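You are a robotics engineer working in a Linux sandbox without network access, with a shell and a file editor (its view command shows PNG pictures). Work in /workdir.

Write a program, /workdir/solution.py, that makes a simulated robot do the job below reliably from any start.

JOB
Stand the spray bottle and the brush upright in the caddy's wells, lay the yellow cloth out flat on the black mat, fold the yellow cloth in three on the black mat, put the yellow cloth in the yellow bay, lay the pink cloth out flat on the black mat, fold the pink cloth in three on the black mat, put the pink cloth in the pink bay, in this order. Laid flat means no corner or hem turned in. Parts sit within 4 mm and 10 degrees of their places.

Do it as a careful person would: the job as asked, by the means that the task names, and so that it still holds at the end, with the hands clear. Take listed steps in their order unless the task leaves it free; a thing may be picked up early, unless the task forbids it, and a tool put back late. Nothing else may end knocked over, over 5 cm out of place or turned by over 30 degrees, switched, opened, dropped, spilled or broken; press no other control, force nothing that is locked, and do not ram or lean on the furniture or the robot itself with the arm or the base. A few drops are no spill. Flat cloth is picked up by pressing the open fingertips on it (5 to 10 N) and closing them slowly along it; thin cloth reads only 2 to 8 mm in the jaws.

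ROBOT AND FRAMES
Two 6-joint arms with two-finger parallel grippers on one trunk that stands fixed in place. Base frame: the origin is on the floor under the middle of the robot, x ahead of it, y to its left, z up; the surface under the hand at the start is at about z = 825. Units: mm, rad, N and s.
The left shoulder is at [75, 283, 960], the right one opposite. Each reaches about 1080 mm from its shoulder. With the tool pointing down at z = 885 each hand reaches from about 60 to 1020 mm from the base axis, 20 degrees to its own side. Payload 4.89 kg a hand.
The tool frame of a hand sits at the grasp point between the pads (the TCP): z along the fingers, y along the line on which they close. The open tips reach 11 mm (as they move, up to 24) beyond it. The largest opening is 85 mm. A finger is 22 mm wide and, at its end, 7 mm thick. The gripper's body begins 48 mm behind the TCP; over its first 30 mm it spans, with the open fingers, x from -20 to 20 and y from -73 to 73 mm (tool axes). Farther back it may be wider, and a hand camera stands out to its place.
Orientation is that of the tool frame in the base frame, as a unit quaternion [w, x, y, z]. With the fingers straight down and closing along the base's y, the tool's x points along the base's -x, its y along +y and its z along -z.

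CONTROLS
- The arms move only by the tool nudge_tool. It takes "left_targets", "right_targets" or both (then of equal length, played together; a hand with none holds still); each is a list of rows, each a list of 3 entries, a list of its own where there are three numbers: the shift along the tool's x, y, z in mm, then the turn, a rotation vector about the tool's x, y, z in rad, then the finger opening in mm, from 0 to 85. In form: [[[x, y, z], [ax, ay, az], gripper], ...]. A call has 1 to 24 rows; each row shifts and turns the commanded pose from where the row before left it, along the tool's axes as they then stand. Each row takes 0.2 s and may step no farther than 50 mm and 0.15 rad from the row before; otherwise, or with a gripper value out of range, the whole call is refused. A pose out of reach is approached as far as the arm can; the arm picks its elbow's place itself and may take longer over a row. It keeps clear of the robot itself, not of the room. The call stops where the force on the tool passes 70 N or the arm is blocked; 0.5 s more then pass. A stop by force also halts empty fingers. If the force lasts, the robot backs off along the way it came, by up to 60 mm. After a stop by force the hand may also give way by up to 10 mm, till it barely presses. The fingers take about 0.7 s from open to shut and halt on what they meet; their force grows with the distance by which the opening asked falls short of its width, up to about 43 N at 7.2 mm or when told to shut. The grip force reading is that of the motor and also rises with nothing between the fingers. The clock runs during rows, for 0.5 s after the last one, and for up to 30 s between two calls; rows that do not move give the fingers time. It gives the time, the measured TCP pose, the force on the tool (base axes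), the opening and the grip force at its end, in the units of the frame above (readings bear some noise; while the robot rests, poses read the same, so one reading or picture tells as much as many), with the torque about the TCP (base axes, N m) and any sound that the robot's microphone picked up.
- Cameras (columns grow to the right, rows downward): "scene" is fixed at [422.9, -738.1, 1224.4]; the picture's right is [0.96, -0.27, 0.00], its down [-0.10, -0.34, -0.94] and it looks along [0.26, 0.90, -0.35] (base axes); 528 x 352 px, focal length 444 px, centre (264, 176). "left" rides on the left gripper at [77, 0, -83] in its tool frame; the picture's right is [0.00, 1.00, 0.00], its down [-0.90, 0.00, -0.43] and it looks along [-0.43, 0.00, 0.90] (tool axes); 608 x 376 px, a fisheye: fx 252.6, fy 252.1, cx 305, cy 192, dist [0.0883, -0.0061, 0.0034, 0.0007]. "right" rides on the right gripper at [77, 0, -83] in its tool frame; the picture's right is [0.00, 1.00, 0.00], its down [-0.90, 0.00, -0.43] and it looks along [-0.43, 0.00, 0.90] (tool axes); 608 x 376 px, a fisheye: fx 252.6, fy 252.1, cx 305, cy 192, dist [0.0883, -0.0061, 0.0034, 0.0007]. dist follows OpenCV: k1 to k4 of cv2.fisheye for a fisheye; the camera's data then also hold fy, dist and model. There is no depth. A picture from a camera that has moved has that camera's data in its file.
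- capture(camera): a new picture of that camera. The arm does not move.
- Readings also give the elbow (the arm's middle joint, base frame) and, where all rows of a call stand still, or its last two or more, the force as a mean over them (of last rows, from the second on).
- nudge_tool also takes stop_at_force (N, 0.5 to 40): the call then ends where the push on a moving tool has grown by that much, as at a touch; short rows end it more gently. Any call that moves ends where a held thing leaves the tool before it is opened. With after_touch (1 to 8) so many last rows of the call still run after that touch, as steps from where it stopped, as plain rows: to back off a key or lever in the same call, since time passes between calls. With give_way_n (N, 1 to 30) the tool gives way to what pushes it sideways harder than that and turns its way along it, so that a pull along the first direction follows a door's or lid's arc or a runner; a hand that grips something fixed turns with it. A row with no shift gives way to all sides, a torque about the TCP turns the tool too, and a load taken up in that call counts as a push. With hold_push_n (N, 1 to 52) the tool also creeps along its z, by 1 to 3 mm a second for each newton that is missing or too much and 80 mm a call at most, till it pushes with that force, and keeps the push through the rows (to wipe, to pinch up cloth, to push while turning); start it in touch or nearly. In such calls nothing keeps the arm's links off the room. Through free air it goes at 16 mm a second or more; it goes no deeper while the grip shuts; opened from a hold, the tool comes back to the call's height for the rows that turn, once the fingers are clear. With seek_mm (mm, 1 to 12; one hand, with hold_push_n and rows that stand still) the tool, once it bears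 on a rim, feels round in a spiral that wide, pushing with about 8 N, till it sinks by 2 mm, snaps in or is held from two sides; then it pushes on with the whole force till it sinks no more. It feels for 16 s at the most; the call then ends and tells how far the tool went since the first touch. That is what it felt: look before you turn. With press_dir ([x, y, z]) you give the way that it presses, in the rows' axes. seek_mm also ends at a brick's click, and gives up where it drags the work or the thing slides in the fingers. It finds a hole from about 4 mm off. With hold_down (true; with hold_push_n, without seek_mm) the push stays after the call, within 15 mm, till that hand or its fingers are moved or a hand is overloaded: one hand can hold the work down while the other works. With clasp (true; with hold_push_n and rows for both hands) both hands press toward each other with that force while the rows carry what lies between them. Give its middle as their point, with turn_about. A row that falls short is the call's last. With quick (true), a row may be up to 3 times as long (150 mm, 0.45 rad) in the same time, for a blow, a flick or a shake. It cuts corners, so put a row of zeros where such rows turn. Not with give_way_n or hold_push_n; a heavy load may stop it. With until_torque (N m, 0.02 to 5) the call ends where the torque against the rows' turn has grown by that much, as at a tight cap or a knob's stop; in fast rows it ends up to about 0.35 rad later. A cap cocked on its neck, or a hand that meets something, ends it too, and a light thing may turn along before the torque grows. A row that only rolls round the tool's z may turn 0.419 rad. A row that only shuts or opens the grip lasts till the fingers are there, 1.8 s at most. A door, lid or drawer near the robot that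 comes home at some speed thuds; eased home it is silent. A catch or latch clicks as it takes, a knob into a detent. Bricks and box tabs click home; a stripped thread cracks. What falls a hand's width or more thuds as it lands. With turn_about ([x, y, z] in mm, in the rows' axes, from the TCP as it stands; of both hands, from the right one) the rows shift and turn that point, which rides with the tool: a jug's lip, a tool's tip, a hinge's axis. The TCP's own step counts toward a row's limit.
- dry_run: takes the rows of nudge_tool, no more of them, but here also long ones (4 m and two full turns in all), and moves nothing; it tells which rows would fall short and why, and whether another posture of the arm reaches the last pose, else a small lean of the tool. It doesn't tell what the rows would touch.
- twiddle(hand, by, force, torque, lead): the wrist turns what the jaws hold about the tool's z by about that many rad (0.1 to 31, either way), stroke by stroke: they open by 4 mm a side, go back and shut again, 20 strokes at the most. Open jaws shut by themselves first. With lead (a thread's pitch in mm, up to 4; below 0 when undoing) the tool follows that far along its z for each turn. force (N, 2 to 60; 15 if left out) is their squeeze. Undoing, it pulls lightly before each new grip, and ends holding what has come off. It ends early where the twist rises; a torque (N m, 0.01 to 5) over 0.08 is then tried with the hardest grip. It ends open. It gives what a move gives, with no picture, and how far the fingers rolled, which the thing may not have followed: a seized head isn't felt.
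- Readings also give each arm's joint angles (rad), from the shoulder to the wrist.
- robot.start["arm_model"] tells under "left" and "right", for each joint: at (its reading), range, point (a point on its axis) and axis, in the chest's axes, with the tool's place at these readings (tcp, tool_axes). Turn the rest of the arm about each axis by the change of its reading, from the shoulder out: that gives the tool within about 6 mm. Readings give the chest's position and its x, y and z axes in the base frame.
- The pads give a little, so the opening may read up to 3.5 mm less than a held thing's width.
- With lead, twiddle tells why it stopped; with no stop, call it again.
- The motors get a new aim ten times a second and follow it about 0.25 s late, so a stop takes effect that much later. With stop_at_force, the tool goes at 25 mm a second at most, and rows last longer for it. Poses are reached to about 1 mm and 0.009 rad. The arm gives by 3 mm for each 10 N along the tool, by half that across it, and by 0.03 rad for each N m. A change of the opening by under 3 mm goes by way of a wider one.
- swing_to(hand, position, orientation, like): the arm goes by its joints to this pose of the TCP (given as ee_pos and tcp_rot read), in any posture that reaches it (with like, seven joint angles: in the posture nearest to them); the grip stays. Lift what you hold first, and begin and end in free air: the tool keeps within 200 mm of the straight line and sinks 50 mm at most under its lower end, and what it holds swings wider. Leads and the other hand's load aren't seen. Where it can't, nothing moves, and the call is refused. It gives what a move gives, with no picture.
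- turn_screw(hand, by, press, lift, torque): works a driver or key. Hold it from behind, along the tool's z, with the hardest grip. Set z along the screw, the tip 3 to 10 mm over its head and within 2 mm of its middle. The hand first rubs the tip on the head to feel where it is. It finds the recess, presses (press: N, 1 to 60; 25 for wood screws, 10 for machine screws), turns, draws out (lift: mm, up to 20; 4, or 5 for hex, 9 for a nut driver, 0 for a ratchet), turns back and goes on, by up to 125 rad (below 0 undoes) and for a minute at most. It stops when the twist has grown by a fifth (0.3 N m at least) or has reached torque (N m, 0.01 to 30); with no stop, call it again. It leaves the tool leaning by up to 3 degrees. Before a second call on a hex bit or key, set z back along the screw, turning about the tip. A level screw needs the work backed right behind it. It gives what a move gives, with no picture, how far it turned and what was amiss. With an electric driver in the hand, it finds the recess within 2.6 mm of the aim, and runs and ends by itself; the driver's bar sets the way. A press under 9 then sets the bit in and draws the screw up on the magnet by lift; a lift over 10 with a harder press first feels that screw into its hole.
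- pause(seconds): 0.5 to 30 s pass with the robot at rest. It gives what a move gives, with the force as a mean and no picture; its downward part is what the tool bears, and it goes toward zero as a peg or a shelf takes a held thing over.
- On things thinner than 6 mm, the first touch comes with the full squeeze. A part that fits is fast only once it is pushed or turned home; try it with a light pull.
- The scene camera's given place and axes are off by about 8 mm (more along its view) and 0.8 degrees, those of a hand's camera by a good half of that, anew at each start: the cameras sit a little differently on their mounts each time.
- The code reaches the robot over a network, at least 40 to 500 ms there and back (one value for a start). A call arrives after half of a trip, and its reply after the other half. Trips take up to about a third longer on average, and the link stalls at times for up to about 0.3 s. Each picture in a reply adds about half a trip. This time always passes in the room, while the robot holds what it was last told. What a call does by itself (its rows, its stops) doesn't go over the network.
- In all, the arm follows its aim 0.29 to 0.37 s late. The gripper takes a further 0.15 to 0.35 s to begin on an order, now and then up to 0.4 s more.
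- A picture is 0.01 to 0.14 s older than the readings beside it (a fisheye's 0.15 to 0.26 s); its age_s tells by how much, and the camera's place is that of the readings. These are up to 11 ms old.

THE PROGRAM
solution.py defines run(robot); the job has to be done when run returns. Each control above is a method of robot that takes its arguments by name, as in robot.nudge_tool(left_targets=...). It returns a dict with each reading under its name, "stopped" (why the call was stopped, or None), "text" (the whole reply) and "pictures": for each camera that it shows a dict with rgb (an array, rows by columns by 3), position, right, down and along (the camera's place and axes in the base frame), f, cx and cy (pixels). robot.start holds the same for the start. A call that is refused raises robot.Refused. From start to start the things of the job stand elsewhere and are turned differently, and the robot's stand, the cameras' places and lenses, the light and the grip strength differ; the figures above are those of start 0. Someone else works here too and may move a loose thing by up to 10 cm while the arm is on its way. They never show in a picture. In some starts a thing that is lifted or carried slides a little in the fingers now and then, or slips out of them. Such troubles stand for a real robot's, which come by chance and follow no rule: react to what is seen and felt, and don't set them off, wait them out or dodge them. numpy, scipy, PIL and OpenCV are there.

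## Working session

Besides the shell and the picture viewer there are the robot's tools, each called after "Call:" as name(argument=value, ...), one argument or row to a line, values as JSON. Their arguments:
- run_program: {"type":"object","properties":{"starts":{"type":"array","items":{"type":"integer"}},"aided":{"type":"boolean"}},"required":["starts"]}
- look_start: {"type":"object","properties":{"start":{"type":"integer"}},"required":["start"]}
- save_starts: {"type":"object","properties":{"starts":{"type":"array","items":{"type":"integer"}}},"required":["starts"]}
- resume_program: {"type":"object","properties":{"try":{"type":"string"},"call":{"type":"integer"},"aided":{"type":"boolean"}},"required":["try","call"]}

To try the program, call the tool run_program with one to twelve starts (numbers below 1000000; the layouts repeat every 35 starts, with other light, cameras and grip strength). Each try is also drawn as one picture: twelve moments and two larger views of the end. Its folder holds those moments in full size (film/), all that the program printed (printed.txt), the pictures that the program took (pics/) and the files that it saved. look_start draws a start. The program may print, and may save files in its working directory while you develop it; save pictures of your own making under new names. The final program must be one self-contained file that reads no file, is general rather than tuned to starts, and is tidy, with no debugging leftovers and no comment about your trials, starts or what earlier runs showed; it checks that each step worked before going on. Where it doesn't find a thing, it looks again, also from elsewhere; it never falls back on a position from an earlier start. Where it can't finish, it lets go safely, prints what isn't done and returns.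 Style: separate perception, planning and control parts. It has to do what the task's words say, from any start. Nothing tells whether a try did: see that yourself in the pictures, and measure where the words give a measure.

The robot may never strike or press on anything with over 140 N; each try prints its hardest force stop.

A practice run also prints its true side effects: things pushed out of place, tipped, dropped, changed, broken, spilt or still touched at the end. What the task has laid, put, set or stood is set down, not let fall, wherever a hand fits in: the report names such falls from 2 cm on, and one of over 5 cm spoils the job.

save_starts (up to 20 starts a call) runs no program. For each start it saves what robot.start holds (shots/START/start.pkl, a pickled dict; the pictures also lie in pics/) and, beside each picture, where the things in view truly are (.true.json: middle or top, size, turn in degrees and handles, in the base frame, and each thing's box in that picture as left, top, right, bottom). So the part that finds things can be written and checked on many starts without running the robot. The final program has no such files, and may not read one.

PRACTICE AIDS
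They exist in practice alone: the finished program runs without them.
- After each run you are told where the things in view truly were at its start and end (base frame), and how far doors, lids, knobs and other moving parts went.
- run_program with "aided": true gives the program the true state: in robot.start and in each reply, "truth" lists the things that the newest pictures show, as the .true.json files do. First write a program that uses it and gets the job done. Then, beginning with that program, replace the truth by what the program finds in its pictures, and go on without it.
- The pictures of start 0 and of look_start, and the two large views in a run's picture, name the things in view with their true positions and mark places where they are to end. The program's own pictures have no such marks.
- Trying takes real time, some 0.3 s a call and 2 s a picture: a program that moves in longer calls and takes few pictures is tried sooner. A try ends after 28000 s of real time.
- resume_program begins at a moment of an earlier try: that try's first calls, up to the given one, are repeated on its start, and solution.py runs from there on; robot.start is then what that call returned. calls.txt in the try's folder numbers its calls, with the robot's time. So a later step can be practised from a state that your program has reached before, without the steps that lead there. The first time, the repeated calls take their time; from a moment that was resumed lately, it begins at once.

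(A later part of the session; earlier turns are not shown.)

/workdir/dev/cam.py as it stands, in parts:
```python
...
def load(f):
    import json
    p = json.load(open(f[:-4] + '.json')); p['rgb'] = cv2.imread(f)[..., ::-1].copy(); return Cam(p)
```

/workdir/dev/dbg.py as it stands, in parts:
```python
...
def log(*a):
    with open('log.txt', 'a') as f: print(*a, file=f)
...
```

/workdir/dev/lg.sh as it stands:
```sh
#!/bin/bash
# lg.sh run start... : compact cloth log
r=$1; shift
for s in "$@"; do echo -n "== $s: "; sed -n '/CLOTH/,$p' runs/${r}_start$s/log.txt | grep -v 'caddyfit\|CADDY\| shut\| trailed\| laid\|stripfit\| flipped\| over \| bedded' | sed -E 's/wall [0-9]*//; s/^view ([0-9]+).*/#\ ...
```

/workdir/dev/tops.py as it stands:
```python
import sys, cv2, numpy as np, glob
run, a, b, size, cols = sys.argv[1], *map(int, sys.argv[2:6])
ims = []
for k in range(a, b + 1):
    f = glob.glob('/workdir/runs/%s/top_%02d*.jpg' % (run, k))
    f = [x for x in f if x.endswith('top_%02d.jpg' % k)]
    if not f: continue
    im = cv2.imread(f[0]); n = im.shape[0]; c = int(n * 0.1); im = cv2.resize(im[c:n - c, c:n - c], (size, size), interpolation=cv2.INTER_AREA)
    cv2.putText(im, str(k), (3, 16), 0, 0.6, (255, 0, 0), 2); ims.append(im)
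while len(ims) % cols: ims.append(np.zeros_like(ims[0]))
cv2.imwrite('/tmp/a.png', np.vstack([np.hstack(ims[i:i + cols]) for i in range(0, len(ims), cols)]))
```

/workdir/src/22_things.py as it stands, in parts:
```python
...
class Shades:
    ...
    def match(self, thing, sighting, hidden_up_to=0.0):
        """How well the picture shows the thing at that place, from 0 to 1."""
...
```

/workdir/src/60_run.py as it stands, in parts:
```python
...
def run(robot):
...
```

```bash
cd /workdir && for s in 1156 1157 1158 1159 1160 1161 1162 1163 1164 1165 1166; do W=40 dev/lg.sh 020 $s | sed 's/;FLAT.*//' | sed -E 's/ (TRU|TR|T)E? ?[^;]*;SL/;SL/g' | cut -c1-1300; done
```

```text
== 1156: CLOTH yellow;#7;ONE 0.64 0.0;p 2.8 ;#8;DIAG 0.7 d 235 [-1 -0] QQ 0.0;p 1.6 ;T248;#9;SECOND 0.97 d 191 [0 1] PP 0.0;p 2.7 ;T202;#10;B[1 5 12 3][94 93 17 87] m20.0 c633 .949;UNROLL 1 1 True;#11;#12;B[-9 8 -9 8][57 93 79 83] m8.7 c0 .919;SL;#13;B[-6 5 -7 9][71 95 76 88] m9.9 c0 .945;SL;#14;B[0 2 0 2][85 95 96 94] m2.4 c0 .999 TRU
== 1157: CLOTH yellow;#7;ONE 0.66 0.0;p 2.7 ;#8;DIAG 0.44 d 248 [-1 -0] QQ 0.0;p 3.1 ;T249;#9;SECOND 0.92 d 192 [0 1] PP 0.0;p 2.5 ;T193;#10;B[0 2 5 5][91 93 20 45] m11.3 c77 .934 T;UNROLL 1 1 False;#11;B[0 2 9 7][93 95 66 47] m11.8 c124 .952 ;SL;#12;B[1 2 9 9][91 97 66 65] m8.8 c86 .970;SL;#13;B[2 1 7 5][90 96 79 50] m10.4 c0 .989;SL;#14;B[1 1 9 5][90 96 77 67] m8.2 c0 1.005;SL;#15;B[1 1 4 6][89 97 76 64] m8.2 c0 1.012;SL;#16;B[2 1 5 3][94 95 75 72] m3.3 c0 1.019 TR
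== 1158: CLOTH yellow;#7;ONE 0.66 0.0;p 2.5 ;#8;DIAG 0.75 d 234 [-1 -0] QQ 0.0;p 2.6 ;T249;#9;SECOND 0.97 d 195 [0 1] PP 0.0;p 2.2 ;T204;#10;B[1 4 9 2][96 94 33 90] m17.6 c555 .959 ;SL;#11;B[1 3 2 4][96 92 67 89] m5.5 c0 .985 TRU
== 1159: CLOTH yellow;#9;ONE 0.63 0.0;p 3.0 ;#10;#11;DIAG 0.83 d 232 [-1 -0] QQ 0.0;p 2.8 ;T249;#12;#13;DIAG 0.54 d 204 [-1 -0] QQ 0.0; !! GAP 8 t 378.0;p 0.1 ;RETRY right 0.65 1;p 4.2 ;T226;#15;SECOND 0.97 d 154 [0 1] PP 14.0;p 2.0 ;T174;#16;HEM 0.63 [98 -66] 0.93] [1 0] PP;p 2.7 2.6 ;T191;#17;B[5 5 3 1][92 94 69 96] m6.5 c0 .983;SL;#18;B[2 6 0 1][95 94 75 96] m7.2 c0 .999;SL;#19;#20;B[3 5 0 2][93 95 80 97] m4.9 c0 1.005 TR
== 1160: CLOTH yellow;#11;ONE 0.62 0.0;p 3.3 ;#12;DIAG 0.69 d 235 [-1 -0] QQ 0.0;p 2.1 ;T251;#13;SECOND 0.96 d 187 [0 1] PP 0.0;p 2.9 ;T202;#14;B[1 3 8 -8][96 92 4 69] m21.3 c321 .873 ;SL;#15;B[-4 5 -3 0][82 94 6 73] m15.3 c182 .861;HEM 0.81 [89 -86] 0.93] [-0 -1] PP;p 2.6 2.4 ;T206;#16;#17;B[3 6 7 4][10 56 0 87] m8.6 c4 .962 TRUE;UNROLL -1 -1 False;#18;#19;B[2 6 7 4][11 55 0 84] m8.3 c31 .964 TRU;UNROLL 1 1 False;#20;#21;B[2 7 9 4][60 52 0 89] m9.9 c27 .957 TRU;UNROLL 1 1 False;#22;#23;B[2 7 13 4][56 55 76 88] m13.1 c576 .942;SL;#24;#25;B[3 7 9 2][57 54 0 88] m10.5 c414 .961 T;ONE 0.88 0.0;p 1.9 ;#26;DIAG 0.73 d 268 [-1 -0] QQ 0.0;p 2.5 ;T249;#27;SECOND 0.87 d 222 [1 0] PP 0.0;p 2.6 ;T213;#28;HEM 0.87 [134 -62] 0.96] [-0 -1] PP;p 2.6 2.0 ;T209;#29;B[1 4 3 2][91 86 92 90] m3.1 c0 1.001 TR
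== 1161: CLOTH yellow;#9;ONE 0.65 0.0;p 2.3 ;#10;#11;#12;#13;ONE 0.29 0.0;p 2.5 ;#14;ONE 0.67 0.0;p 3.3 ;#15;#16;#17;DIAG 0.97 d 229 [-1 -0] QQ 0.0;p 2.6 ;T247;#18;SECOND 0.75 d 196 [0 1] PP 0.0;p 1.9 ;T199;#19;B[9 0 4 8][82 78 27 85] m8.5 c1685 .897 ;SL;#20;B[4 -1 6 4][79 77 55 78] m6.4 c240 .974 ;SL;#21;B[4 -1 1 4][82 82 79 76] m4.5 c0 .981 TR
== 1162: CLOTH yellow;#9;ONE 0.63 0.0;p 2.4 ;#10;#11;#12;SECOND 0.68 d 168 [1 0] PP 14.0;p 2.3 ;T154;#13;#14;HEM 0.9 [-57 -119] 0.78] [-0 -1] PP;p 2.1 2.3 ;T203;#15;#16;B[6 0 4 4][39 87 90 27] m4.6 c0 .990 TRU;UNROLL -1 1 False;#17;#18;B[6 1 4 5][31 87 91 58] m4.0 c0 .986;SL;#19;#20;B[7 1 3 6][36 90 89 56] m5.3 c0 .998;SL;#21;#22;B[6 1 4 3][28 87 90 57] m4.2 c0 .995 TRU;UNROLL -1 -1 False;#23;#24;B[7 1 4 3][78 86 88 53] m4.6 c0 .993;SL;#25;#26;B[4 3 4 2][56 86 92 62] m3.4 c0 1.014 TR
== 1163: CLOTH yellow;#9;ONE 0.64 0.0;p 2.0 ;#10;#11;DIAG 0.79 d 229 [-1 -0] QQ 0.0;p 1.4 ;T248;#12;SECOND 0.98 d 191 [0 1] PP 0.0;p 1.7 ;T187;#13;#14;HEM 0.65 [-67 -53] 0.98] [-0 -1] PP;p 1.9 1.9 ;T186;#15;B[7 -5 3 2][89 70 90 69] m12.4 c91 .949 ;SL;#16;B[3 2 3 4][95 92 95 65] m3.0 c0 1.004 TR
== 1164: CLOTH yellow;#9;ONE 0.65 0.0;p 2.4 ;#10;SECOND 0.56 d 148 [1 0] PP 0.0;p 2.9 ; !! GAP 5 t 404.1;T176;#11;HEM 0.86 [119 83] 0.82] [0 1] PP;p 0.0 2.8 ;RETRY left 0.98 1;p 1.6 ;T209;#13;ONE 0.93 0.0;p 2.0 ;#14;#15;#16;DIAG 0.58 d 272 [-1 -0] QQ 0.0;p 1.4 ;T251;#17;SECOND 0.97 d 190 [0 1] QP 0.0;p 1.8 ;T184;#18;#19;HEM 0.84 [105 -106] 0.85] [1 0] PP;p 2.5 1.8 ;T205;#20;B[6 1 3 2][60 93 94 94] m4.2 c4 1.000;SL;#21;B[2 2 2 2][92 96 93 95] m1.8 c0 1.010 TR
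== 1165: CLOTH yellow;#11;ONE 0.65 0.0;p 3.0 ;#12;SECOND 0.95 d 166 [-0 -1] QP 14.0;p 1.8 ;T156;#13;ONE 0.8 0.0;p 2.2 ;#14;DIAG 0.83 d 250 [-1 -0] QQ 0.0;p 2.4 ;T248;#15;#16;DIAG 0.94 d 232 [-1 -0] QQ 0.0;p 1.4 ;T214;#17;SECOND 0.8 d 191 [1 0] PP 0.0;p 2.6 ;T205;#18;B[2 9 2 1][95 90 84 95] m9.6 c78 .980;SL;#19;B[2 2 3 0][95 77 79 93] m4.0 c0 .995 TRU
== 1166: CLOTH yellow;#3;ONE 0.6 0.0;p 3.0 ;#4;DIAG 0.78 d 225 [-1 -0] QQ 0.0;p 2.1 ;T251;#5;#6;DIAG 0.92 d 211 [-1 -0] QQ 0.0;p 2.4 ;T250;#7;#8;DIAG 0.91 d 201 [-1 -0] QQ 0.0;p 2.3 ;T249;#9;#10;#11;ONE 0.59 0.0;p 3.2 ;#12;#13;#14;#15;ONE 0.73 0.0;p 2.9 ;#16;#17;#18;#19;ONE 0.61 0.0;p 2.4 ;#20;#21;#22;#23;ONE 0.24 0.0;p 3.2 ;#24;ONE 0.42 0.0;p 3.2 ;#25;ONE 0.38 0.0;p 3.6 ;#26;ONE 0.3 0.0;p 2.9 ;#27;ONE 0.44 0.0;p 3.2 ;#28;ONE 0.75 0.0;p 2.5 ;#29;#30;#31;#32;ONE 0.38 0.0;p 2.9 ;#33;ONE 0.28 0.0;p 2.8 ;#34;ONE 0.71 0.0;p 2.2 ;#35;#36;#37;#38;ONE 0.26 0.0;p 2.1 ;FAILED the yellow cloth would not lie fl;PASS t 1557.2 ; inwell spray bottle [14.5 9.5] 0.33; inwell brush [0 0] 0.0; wellfit spray bottle [-59.55 -145 18.32; spot spray bottle [723 -155.4 839.5] [-; spot brush None TRUE [694.0 -31.0 836.0; spot spray bottle [724.8 -154 847.2] [-; spot brush [707.2 9.7 834.5] [-0.29 -0.;FETCH spray bottle Grasphand='right' alo; near [727 -152.4 838.7] [-0.44 -0.87 0.; near [726.3 -153.4 836.8] [-0.43 -0.86 ; arrived True [1.8 -0.7 -1.4] [-0.5 -0.9; !! SHORT stopped in row 8 right hand: t;stopped in row 8 right hand: the held th; aside 0.0 ; inwell spray bottle [0 0] 0.0; inwell brush [0 0] 0.0; wellfit spray bottle [-59.99 -145.69 17; spot spray bottle [746.7 -165.7 846 ] [; spot brush [725.
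```

```bash
cd /workdir && python3 dev/tops.py 020_start1166 3 26 220 8; cp /tmp/a.png /tmp/b.png; python3 - <<'EOF'
import cv2, glob, numpy as np
rows=[]
for s in (1156,1157,1158,1161,1162,1163,1164,1165):
    fs=sorted(glob.glob(f'/workdir/runs/020_start{s}/bay*.jpg'))
    import pickle
    L=[]
    for f in fs:
        d=pickle.load(open(f[:-3]+'pkl','rb')); t=d[4]
        if t and np.hypot(t['centre'][0]-d[1][0],t['centre'][1]-d[1][1])<100: L.append(f)
    if s in (1158,1163): L=L[2:]
    ims=[cv2.imread(f)[20:-20,120:-120] for f in (L[0],L[1])]
    im=np.vstack([cv2.resize(i,None,fx=.85,fy=.85) for i in ims]); cv2.putText(im,str(s),(3,16),0,.6,(255,0,0),2); rows.append(im)
cv2.imwrite('/tmp/a.png',np.hstack(rows))
EOF
```

```text
(no output)
```

View /tmp/b.png

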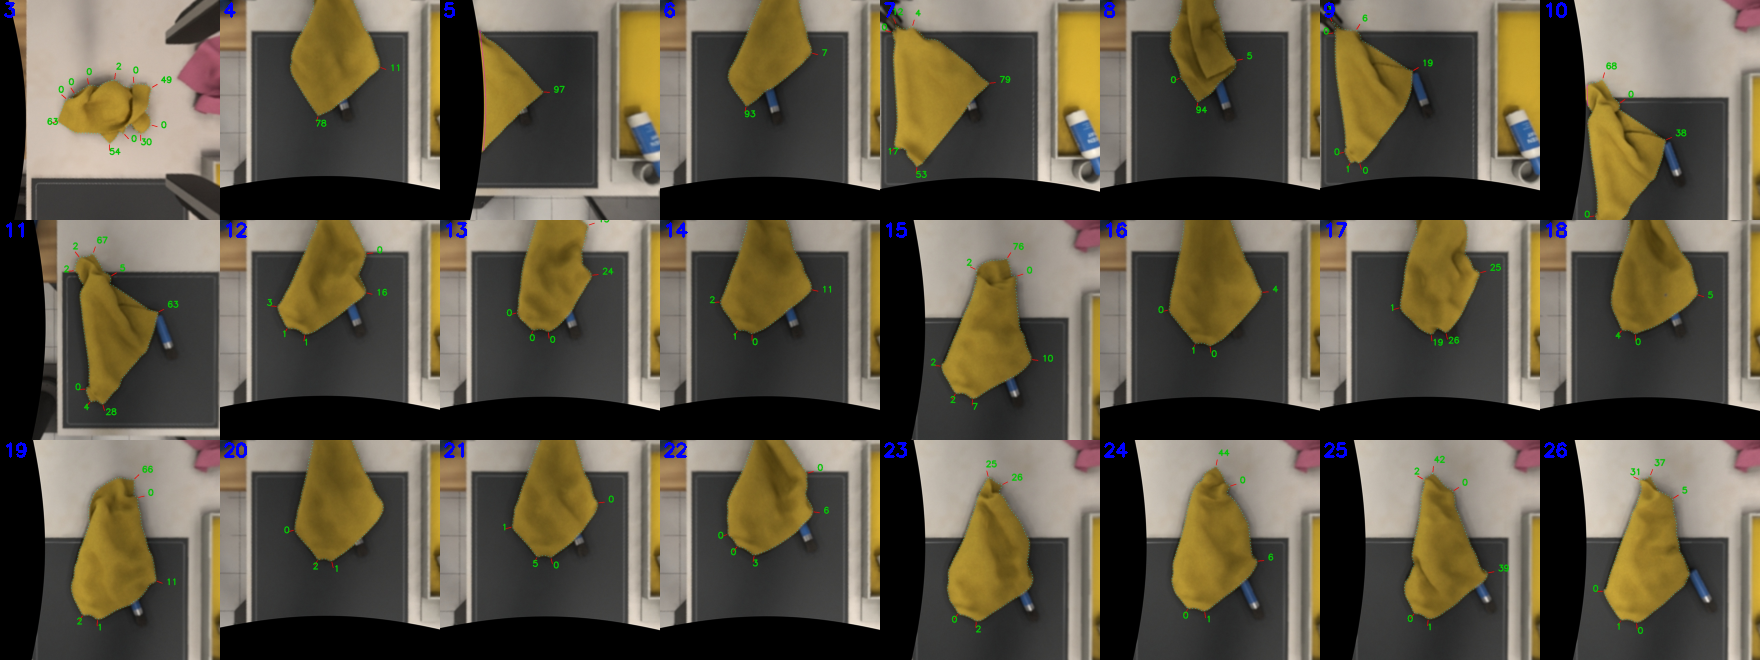

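View /tmp/a.png

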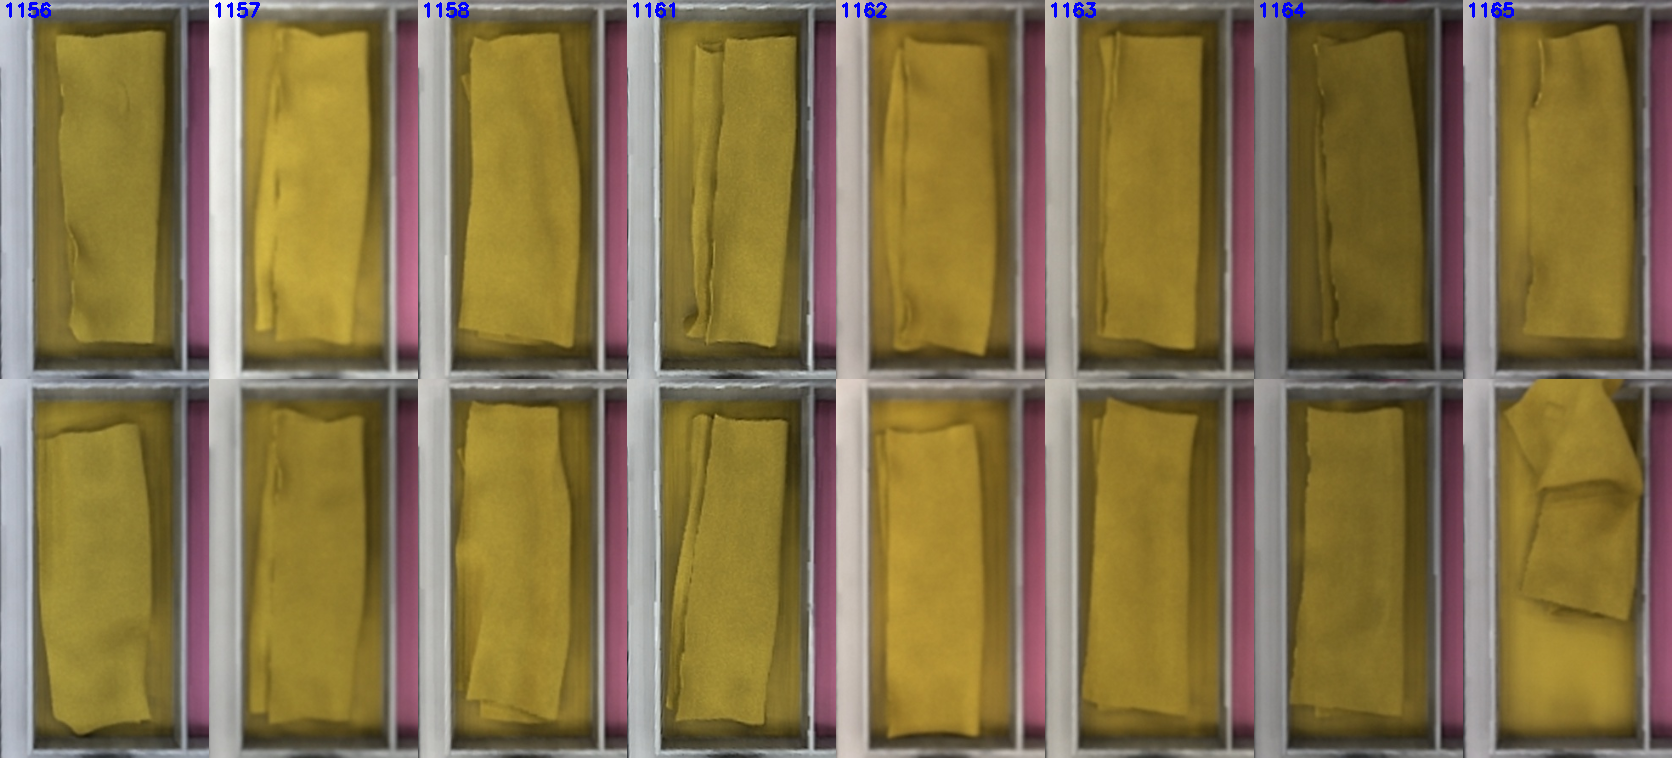

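```bash
cd /workdir && for s in 1161 1165 1164; do W=40 dev/lg.sh 020 $s | sed 's/.*FORCED fold/FORCED fold/' | sed -E 's/ (TRU|TR|T)E? ?[^;]*;SL/;SL/g; s/;p [0-9. ]*//g' | cut -c1-1000; done; python3 dev/tops.py 020_start1161 22 45 200 8; cp /tmp/a.png /tmp/b.png;  python3 dev/tops.py 020_start1165 21 44 200 8; python3 -c "
import cv2,numpy as np; cv2.imwrite('/tmp/a.png',np.vstack([cv2.imread('/tmp/b.png'),cv2.imread('/tmp/a.png')]))"
```

```text
FORCED fold-1;#23;HEM 0.73 [79 -110] 0.89] [1 0] PP;T203;#24;B[3 -2 -1 2][85 5 87 87] m21.7 c59 .899 ;SL;#25;B[1 3 -9 3][87 67 85 76] m16.5 c2 .945;SL;#26;B[2 2 -9 3][91 88 86 66] m16.0 c6 .951;SL;#27;B[4 -2 -3 -2][90 81 83 76] m11.2 c1 .931;SL;#28;B[4 -1 -4 -2][92 91 90 73] m11.6 c2 .938;SL;#29;B[2 2 -8 -1][90 96 91 78] m14.6 c1 .957 ;SL;#30;B[2 1 -7 -1][89 95 95 77] m14.2 c1 .956 ;HEM 0.94 [74 -90] 0.95] [1 0] PP;T209;#31;B[3 7 -3 0][91 82 77 89] m14.4 c18 .924 ;SL;#32;B[4 -1 -3 -7][88 72 80 59] m14.2 c8 .866;HEM 0.78 [90 -102] 0.72] [1 0] PP;T207;#33;#34;HEM 0.78 [118 97] 0.93] [0 1] PP;T205;#35;B[4 5 22 -2][81 96 32 86] m18.3 c83 .951;SL;#36;B[-4 7 10 4][74 94 43 88] m9.3 c86 .940 ;SL;#37;B[-3 5 12 5][75 97 46 84] m11.1 c92 .951;SL;#38;B[3 2 12 -1][67 98 42 84] m9.8 c145 .974;SL;#39;B[1 1 13 1][75 98 42 90] m10.9 c136 .980;SL;#40;B[-2 4 11 3][75 98 39 84] m10.8 c111 .96;SL;#41;B[-2 5 12 3][73 96 42 88] m10.1 c119 .97;HEM 0.73 [105 -98] 0.96] [-0 -1] PP;T204;#42;B[7 -2 3 4][64 59 70
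FORCED fold1;#22;HEM 0.98 [15 -101] 0.83] [1 0] PP;T198;#23;ONE 0.85 0.0;#24;DIAG 0.78 d 229 [-1 -0] QQ 0.0;T248;#25;#26;DIAG 0.59 d 243 [-1 -0] QQ 0.0;T250;#27;#28;DIAG 0.57 d 221 [-1 -0] QQ 0.0;T244;#29;#30;#31;ONE 0.58 0.0; !! SHORT stopped in row 21 left hand: t;stopped in row 21 left hand: the held th;#32;#33;ONE 0.29 0.0;#34;ONE 0.46 0.0;#35;#36;SECOND 0.69 d 168 [-0 -1] QP 14.0;T183;#37;B[15 5 3 20][46 87 76 3] m23.5 c924 .885;SL;#38;#39;B[17 6 0 18][47 86 58 2] m24.4 c1288 .91;UNROLL -1 1 False;#40;B[12 4 1 30][50 87 60 21] m23.2 c1625 .8;UNROLL -1 1 True;#41;B[2 -4 8 5][96 78 61 10] m10.5 c37 .881 ;HEM 0.94 [92 -58] 0.77] [-0 -1] PP;T203;#42;B[2 12 3 11][93 1 80 8] m9.7 c0 .957 TRU;UNROLL 1 -1 False;#43;B[1 35 2 12][94 15 82 9] m25.0 c644 .911;UNROLL -1 1 False;#44;B[0 26 2 31][93 1 80 7] m23.0 c900 .897 ;UNROLL 1 -1 True;#45;#46;B[5 1 9 16][93 4 81 9] m12.8 c367 .870 T;ONE 0.92 0.0;#47;DIAG 0.69 d 263 [-1 -0] QQ 0.0;T249;#48;#49;DIAG 0.76 d 245 [-1 -0] QQ 0.0;T249;#50;#51;SEC
FORCED fold1;#24;HEM 0.78 [-17 -105] 0.91] [-0 -1] PP;T208;#25;B[15 -1 3 1][85 89 90 94] m14.2 c871 .94;SL;#26;B[1 4 2 2][90 87 91 89] m4.0 c0 .999 TRU;FLAT t 732.3 ;#27;FOLDED [58.3 19.6] [154 246] 18.3 5.4 Fa;#28;#29;HEM 0.93 [141 -53] 0.84] [1 0] PQ;T183;#30;B[10 2 3 4][30 67 80 79] m7.8 c7 1.003;SL;#31;B[4 2 2 5][53 72 87 51] m3.6 c0 1.016;SL;#32;B[5 2 3 3][53 67 93 82] m3.3 c0 1.015 TR;FLAT t 820.7 ;#33;FOLDED [41.4 -7.6] [162 251] 0.5 4.7 Fal;#34;FOLDED [6 -4.5] [84 254] -1.0 6.2 True T;STRIP; hoisted 2.6 2.8 ;HANG [6 -2] TRUE [94.6 52.2 84 ] top 140; strip Stripcentre=[12.63 -0.9 ] angle=0;INBAY [12.6 -0.9] 5.0 0 TRUE [7.3 0.5 6 ; combend 1 4 [0 0] [0 0]; combend -1 6 [2.99 4.01] [0 0]; strip Stripcentre=[-2.89 6.05] angle=-0;INBAY [-2.9 6.1] -1.0 0 TRUE [-1.7 3.9 5;NUDGE; strip Stripcentre=[0.02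 0.5 ] angle=-0.;INBAY [0 0.5] -2.0 0 TRUE [0.4 0.8 5 ] t;DONE yellow t 945.1 ;PASS t 949.0 ; inwell spray bottle [-2 -0.5] 0.64; inwell brush [-4 -0.5] 0.66; inwell spray bottle [-0.5 1
```

View /tmp/a.png

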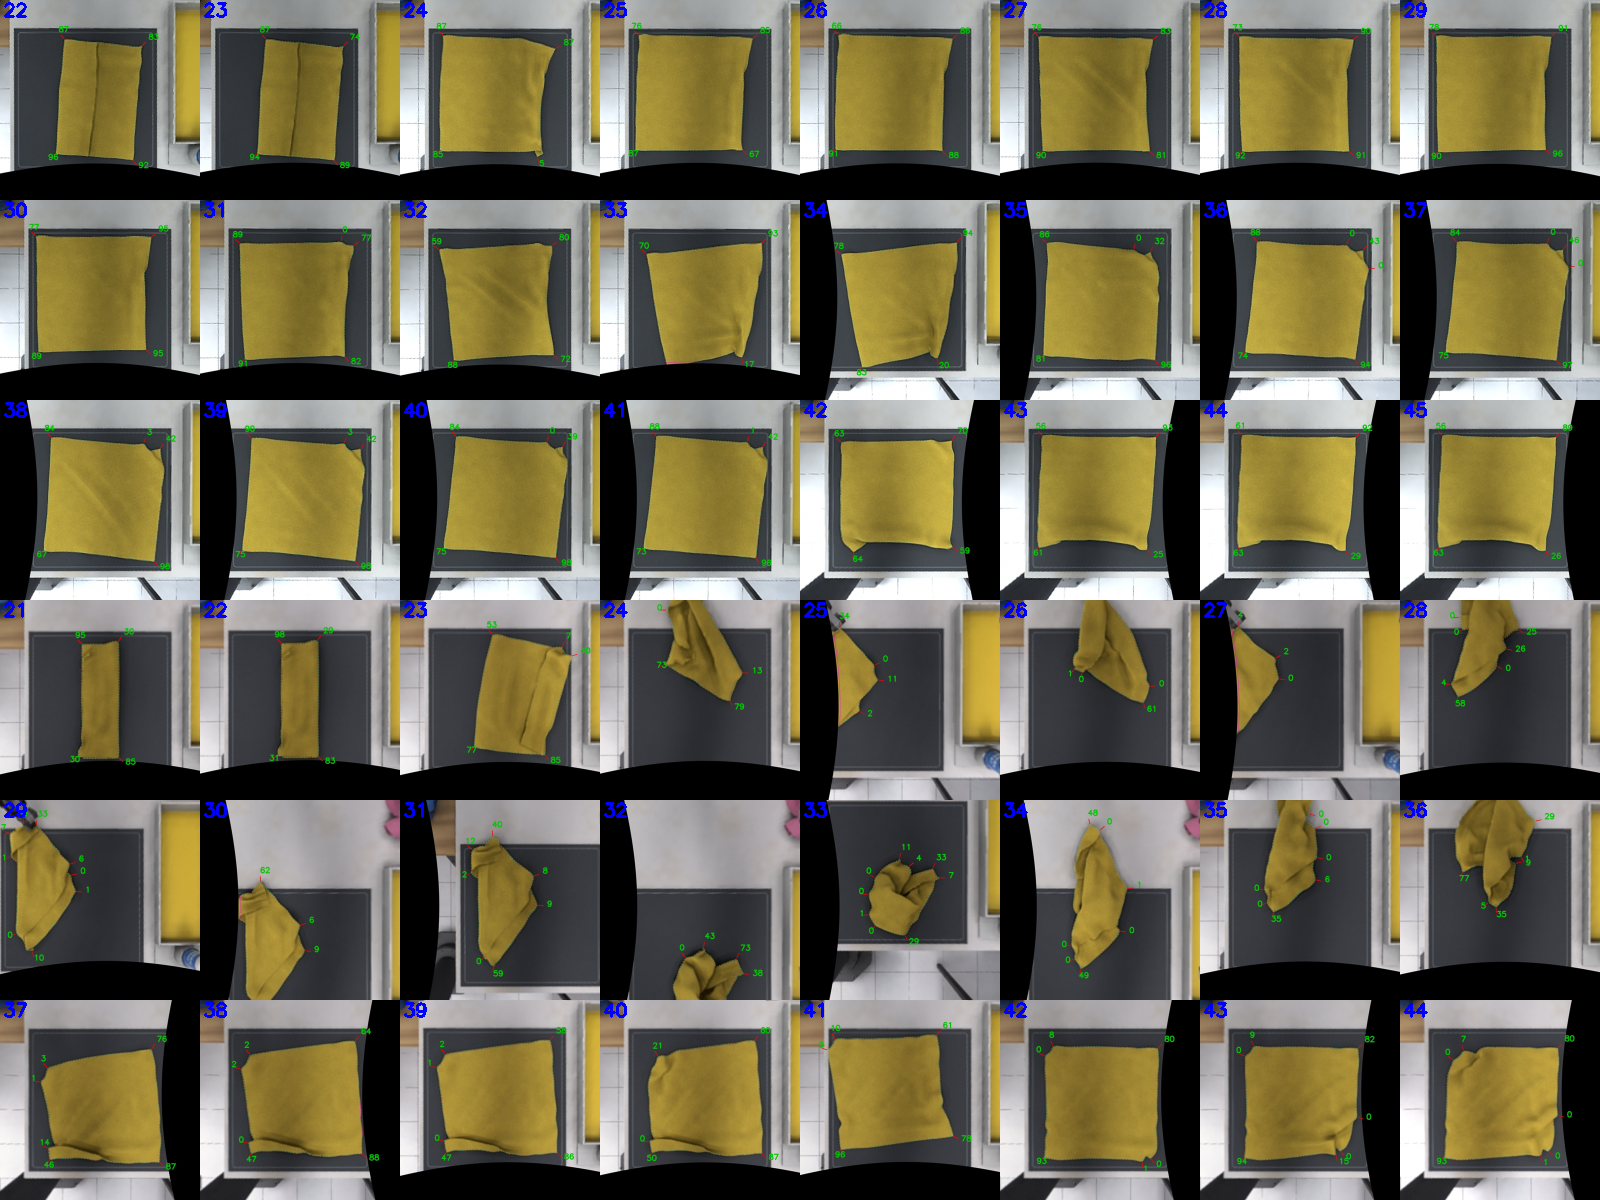

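```bash
cd /workdir && cat > dev/acts.py <<'EOF'
import re, glob, sys, numpy as np
def parse(f):
    ev = []; k = 0
    for l in open(f):
        l = l.replace('np.float64', '').replace('array', '')
        if l.startswith('view'): k = int(l.split()[1]); ev.append(('view', k))
        elif l.startswith('BOX'):
            g = re.findall(r'\[([^\]]*)\]', l); num = lambda s: np.array([float(x) for x in s.replace(',', ' ').split()])
            m = re.search(r'\] ([\d.]+) cr (\d+) A ([\d.]+)', l)
            if m: ev.append(('BOX', dict(k=k, c=num(g[0]), size=num(g[1]), miss=num(g[2]), trust=num(g[3]), misfit=float(m[1]), cr=int(m[2]), A=float(m[3]), line=l)))
        elif re.match('UNROLL|SLIDE|HEM|ONE|DIAG|SECOND|FLAT|FOLDED|CLOTH|FAILED', l): ev.append((l.split()[0], l))
    return ev
C = ((-1, -1), (1, -1), (1, 1), (-1, 1))
if __name__ == '__main__':
    rows = []
    for f in sorted(glob.glob('runs/01[6-9]_*/log.txt') + glob.glob('runs/02*/log.txt')):
        ev = [e for e in parse(f) if e[0] != 'view']
        for i, e in enumerate(ev[:-1]):
            if e[0] == 'UNROLL' and ev[i - 1][0] == 'BOX':
                s = eval(re.search(r'\(.*\)', e[1])[0]); j = C.index(s); b = ev[i - 1][1]; a = ev[i + 1][1] if ev[i + 1][0] == 'BOX' else None
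                top = 'True' in e[1]
                rows.append((top, bool(a and a['trust'][j] >= 45), f[5:8] + f[14:18], b['k'], j, int(b['miss'][j]), int(b['trust'][j]), a and (a['k'], int(a['miss'][j]), int(a['trust'][j]))))
    for top in (False, True):
        R = [r for r in rows if r[0] == top]; print('top', top, len(R), sum(r[1] for r in R))
        for ok in (True, False): print('  ', ok, ' '.join('%s:%d/%d m%d t%d>%s;' % (*r[2:7], r[7] and '%d,%d' % r[7][1:]) for r in R if r[1] == ok))
    import pickle; pickle.dump(rows, open('/tmp/unroll.pkl', 'wb'))
EOF
python3 dev/acts.py | cut -c1-2600
```

```text
top False 59 16
   True 0171053:35/0 m-2 t0>-1,93; 0171066:26/1 m2 t0>3,90; 0171073:22/2 m11 t0>14,67; 0171078:20/2 m4 t20>7,75; 0181089:21/3 m6 t19>7,46; 0191121:11/0 m9 t10>14,54; 0191123:26/1 m0 t28>7,77; 0191142:32/0 m1 t0>4,95; 0201157:10/2 m5 t20>9,66; 0201159:111/0 m14 t27>37,93; 0201160:21/2 m9 t0>13,76; 0201162:16/3 m4 t27>5,58; 0201162:22/0 m6 t28>7,78; 0201165:62/2 m5 t0>9,70; 0201166:64/3 m20 t3>28,71; 0201166:75/2 m-4 t5>-7,58;
   False 0171061:19/0 m-4 t5>-4,3; 0171061:25/2 m7 t17>10,29; 0171063:12/0 m3 t29>7,36; 0171066:23/3 m11 t7>26,44; 0171066:32/0 m-5 t27>-7,0; 0171066:34/3 m0 t17>2,41; 0171066:36/0 m-7 t0>-8,0; 0181089:18/3 m11 t11>15,3; 0181089:19/3 m15 t3>17,5; 0181095:24/0 m4 t0>14,42; 0191129:9/1 m-6 t25>-5,13; 0191129:10/1 m-5 t13>-3,18; 0191129:28/3 m12 t27>20,21; 0191142:24/0 m7 t0>9,0; 0191142:26/0 m9 t0>12,0; 0191152:15/2 m-4 t23>-4,41; 0201156:38/1 m-5 t0>-4,0; 0201158:26/2 m4 t0>12,0; 0201159:51/1 m19 t2>45,1; 0201159:54/2 m9 t29>14,43; 0201160:17/0 m3 t10>2,11; 0201160:19/2 m7 t0>9,0; 0201160:39/1 m32 t19>75,0; 0201160:42/1 m6 t9>14,41; 0201160:44/1 m4 t12>11,5; 0201160:48/1 m16 t5>38,4; 0201160:50/1 m12 t5>26,5; 0201161:43/1 m-2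 t25>-2,29; 0201161:44/1 m-2 t29>-1,26; 0201162:30/2 m1 t8>2,7; 0201163:23/3 m33 t1>68,0; 0201163:25/3 m12 t4>25,1; 0201163:26/3 m25 t1>61,0; 0201165:39/3 m18 t2>30,21; 0201165:42/1 m12 t1>35,15; 0201165:43/3 m12 t9>31,7; 0201165:63/3 m14 t16>24,7; 0201165:66/2 m9 t22>20,8; 0201165:153/2 m12 t29>17,41; 0201165:184/3 m-1 t10>6,12; 0201165:197/1 m36 t19>80,0; 0201166:58/0 m11 t0>13,0; 0201166:60/0 m13 t0>19,0;
top True 48 13
   True 0171059:16/1 m10 t7>-8,56; 0171069:10/0 m14 t20>-4,96; 0181095:26/1 m6 t25>0,75; 0191129:29/3 m20 t21>-5,85; 0191142:22/1 m7 t11>-7,54; 0201156:10/2 m12 t17>-9,79; 0201156:41/2 m1 t24>-4,54; 0201159:52/3 m10 t16>6,52; 0201162:31/2 m2 t7>-4,61; 0201163:22/1 m13 t4>-3,69; 0201163:29/3 m14 t3>-3,78; 0201165:146/3 m25 t7>3,64; 0201165:154/3 m19 t29>3,55;
   False 0171061:20/0 m-4 t3>-5,16; 0171061:27/2 m10 t29>-5,16; 0171066:21/2 m14 t1>-10,40; 0181095:27/2 m23 t6>-17,0; 0181095:28/1 m3 t6>-6,4; 0191129:25/3 m35 t28>19,0; 0191148:21/2 m7 t17>-4,42; 0201156:36/1 m18 t29>-5,0; 0201158:28/2 m12 t0>-3,0; 0201159:35/3 m23 t2>4,38; 0201159:38/3 m12 t27>3,29; 0201159:43/3 m12 t21>4,29; 0201159:44/3 m4 t29>3,35; 0201159:48/3 m8 t25>5,25; 0201159:49/3 m5 t25>5,17; 0201159:120/3 m8 t0>-7,41; 0201160:43/3 m8 t6>3,10; 0201160:49/3 m9 t12>4,4; 0201165:40/3 m30 t21>5,10; 0201165:44/1 m26 t1>1,4; 0201165:64/3 m24 t7>10,7; 0201165:67/2 m20 t8>-17,4; 0201165:124/3 m33 t1>20,2; 0201165:127/3 m26 t2>16,6; 0201165:129/3 m16 t6>5,4; 0201165:132/3 m23 t5>19,9; 0201165:135/3 m24 t4>16,0; 0201165:138/3 m26 t5>19,5; 0201165:143/3 m22 t3>14,5; 0201165:175/1 m34 t0>16,6; 0201165:178/3 m8 t11>2,16; 0201165:179/3 m2 t16>3,6; 0201165:182/3 m12 t7>-1,10; 0201165:186/3 m14 t7>1,35; 0201165:188/3 m4 t23>4,33;
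```

```bash
cd /workdir && cat > dev/corners.py <<'EOF'
import pickle, cv2, numpy as np, sys
rows = pickle.load(open('/tmp/unroll.pkl', 'rb')); C = np.array(((-1, -1), (1, -1), (1, 1), (-1, 1)))
def crop(run, k, j):
    im = cv2.imread('runs/%s_start%s/top_%02d.jpg' % (run[:3], run[3:], k))
    m = (im[..., 0] > 200) & (im[..., 1] > 200) & (im[..., 2] < 130); ys, xs = np.nonzero(m); c = np.array([(xs.min() + xs.max()) / 2, (ys.min() + ys.max()) / 2])
    p = c + C[j] * (1, -1) * 185; im = cv2.getRectSubPix(im, (200, 200), tuple(p))
    im = np.ascontiguousarray(np.rot90(im, (2, 1, 0, 3)[j])); im = cv2.resize(im, (140, 140), interpolation=cv2.INTER_AREA)
    return cv2.convertScaleAbs(im, alpha=1.35, beta=-15)
top = sys.argv[1] == '1'; ims = []
for r in sorted([r for r in rows if r[0] == top and r[7]], key=lambda r: not r[1]):
    im = np.hstack([crop(r[2], r[3], r[4]), crop(r[2], r[7][0], r[4]), np.full((140, 6, 3), 255, np.uint8)]); cv2.putText(im, '%s:%d %s' % (r[2][3:], r[3], 'OK' * r[1]), (2, 134), 0, .45, (255, 0, 0), 1); ims.append(im)
ims = ims[:54]
while len(ims) % 6: ims.append(0 * ims[0])
cv2.imwrite('/tmp/a.png', np.vstack([np.hstack(ims[i:i + 6]) for i in range(0, len(ims), 6)]))
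EOF
python3 dev/corners.py 1; cp /tmp/a.png /tmp/b.png; python3 dev/corners.py 0
```

```text
Traceback (most recent call last):
  File "/workdir/dev/corners.py", line 11, in <module>
    im = np.hstack([crop(r[2], r[3], r[4]), crop(r[2], r[7][0], r[4]), np.full((140, 6, 3), 255, np.uint8)]); cv2.putText(im, '%s:%d %s' % (r[2][3:], r[3], 'OK' * r[1]), (2, 134), 0, .45, (255, 0, 0), 1); ims.append(im)
                                            ~~~~^^^^^^^^^^^^^^^^^^^^^
  File "/workdir/dev/corners.py", line 5, in crop
    m = (im[..., 0] > 200) & (im[..., 1] > 200) & (im[..., 2] < 130); ys, xs = np.nonzero(m); c = np.array([(xs.min() + xs.max()) / 2, (ys.min() + ys.max()) / 2])
                                                                                                             ~~~~~~^^
ValueError: zero-size array to reduction operation minimum which has no identity
Traceback (most recent call last):
  File "/workdir/dev/corners.py", line 11, in <module>
    im = np.hstack([crop(r[2], r[3], r[4]), crop(r[2], r[7][0], r[4]), np.full((140, 6, 3), 255, np.uint8)]); cv2.putText(im, '%s:%d %s' % (r[2][3:], r[3], 'OK' * r[1]), (2, 134), 0, .45, (255, 0, 0), 1); ims.append(im)
                    ~~~~^^^^^^^^^^^^^^^^^^
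  File "/workdir/dev/corners.py", line 5, in crop
    m = (im[..., 0] > 200) & (im[..., 1] > 200) & (im[..., 2] < 130); ys, xs = np.nonzero(m); c = np.array([(xs.min() + xs.max()) / 2, (ys.min() + ys.max()) / 2])
                                                                                                             ~~~~~~^^
ValueError: zero-size array to reduction operation minimum which has no identity
```

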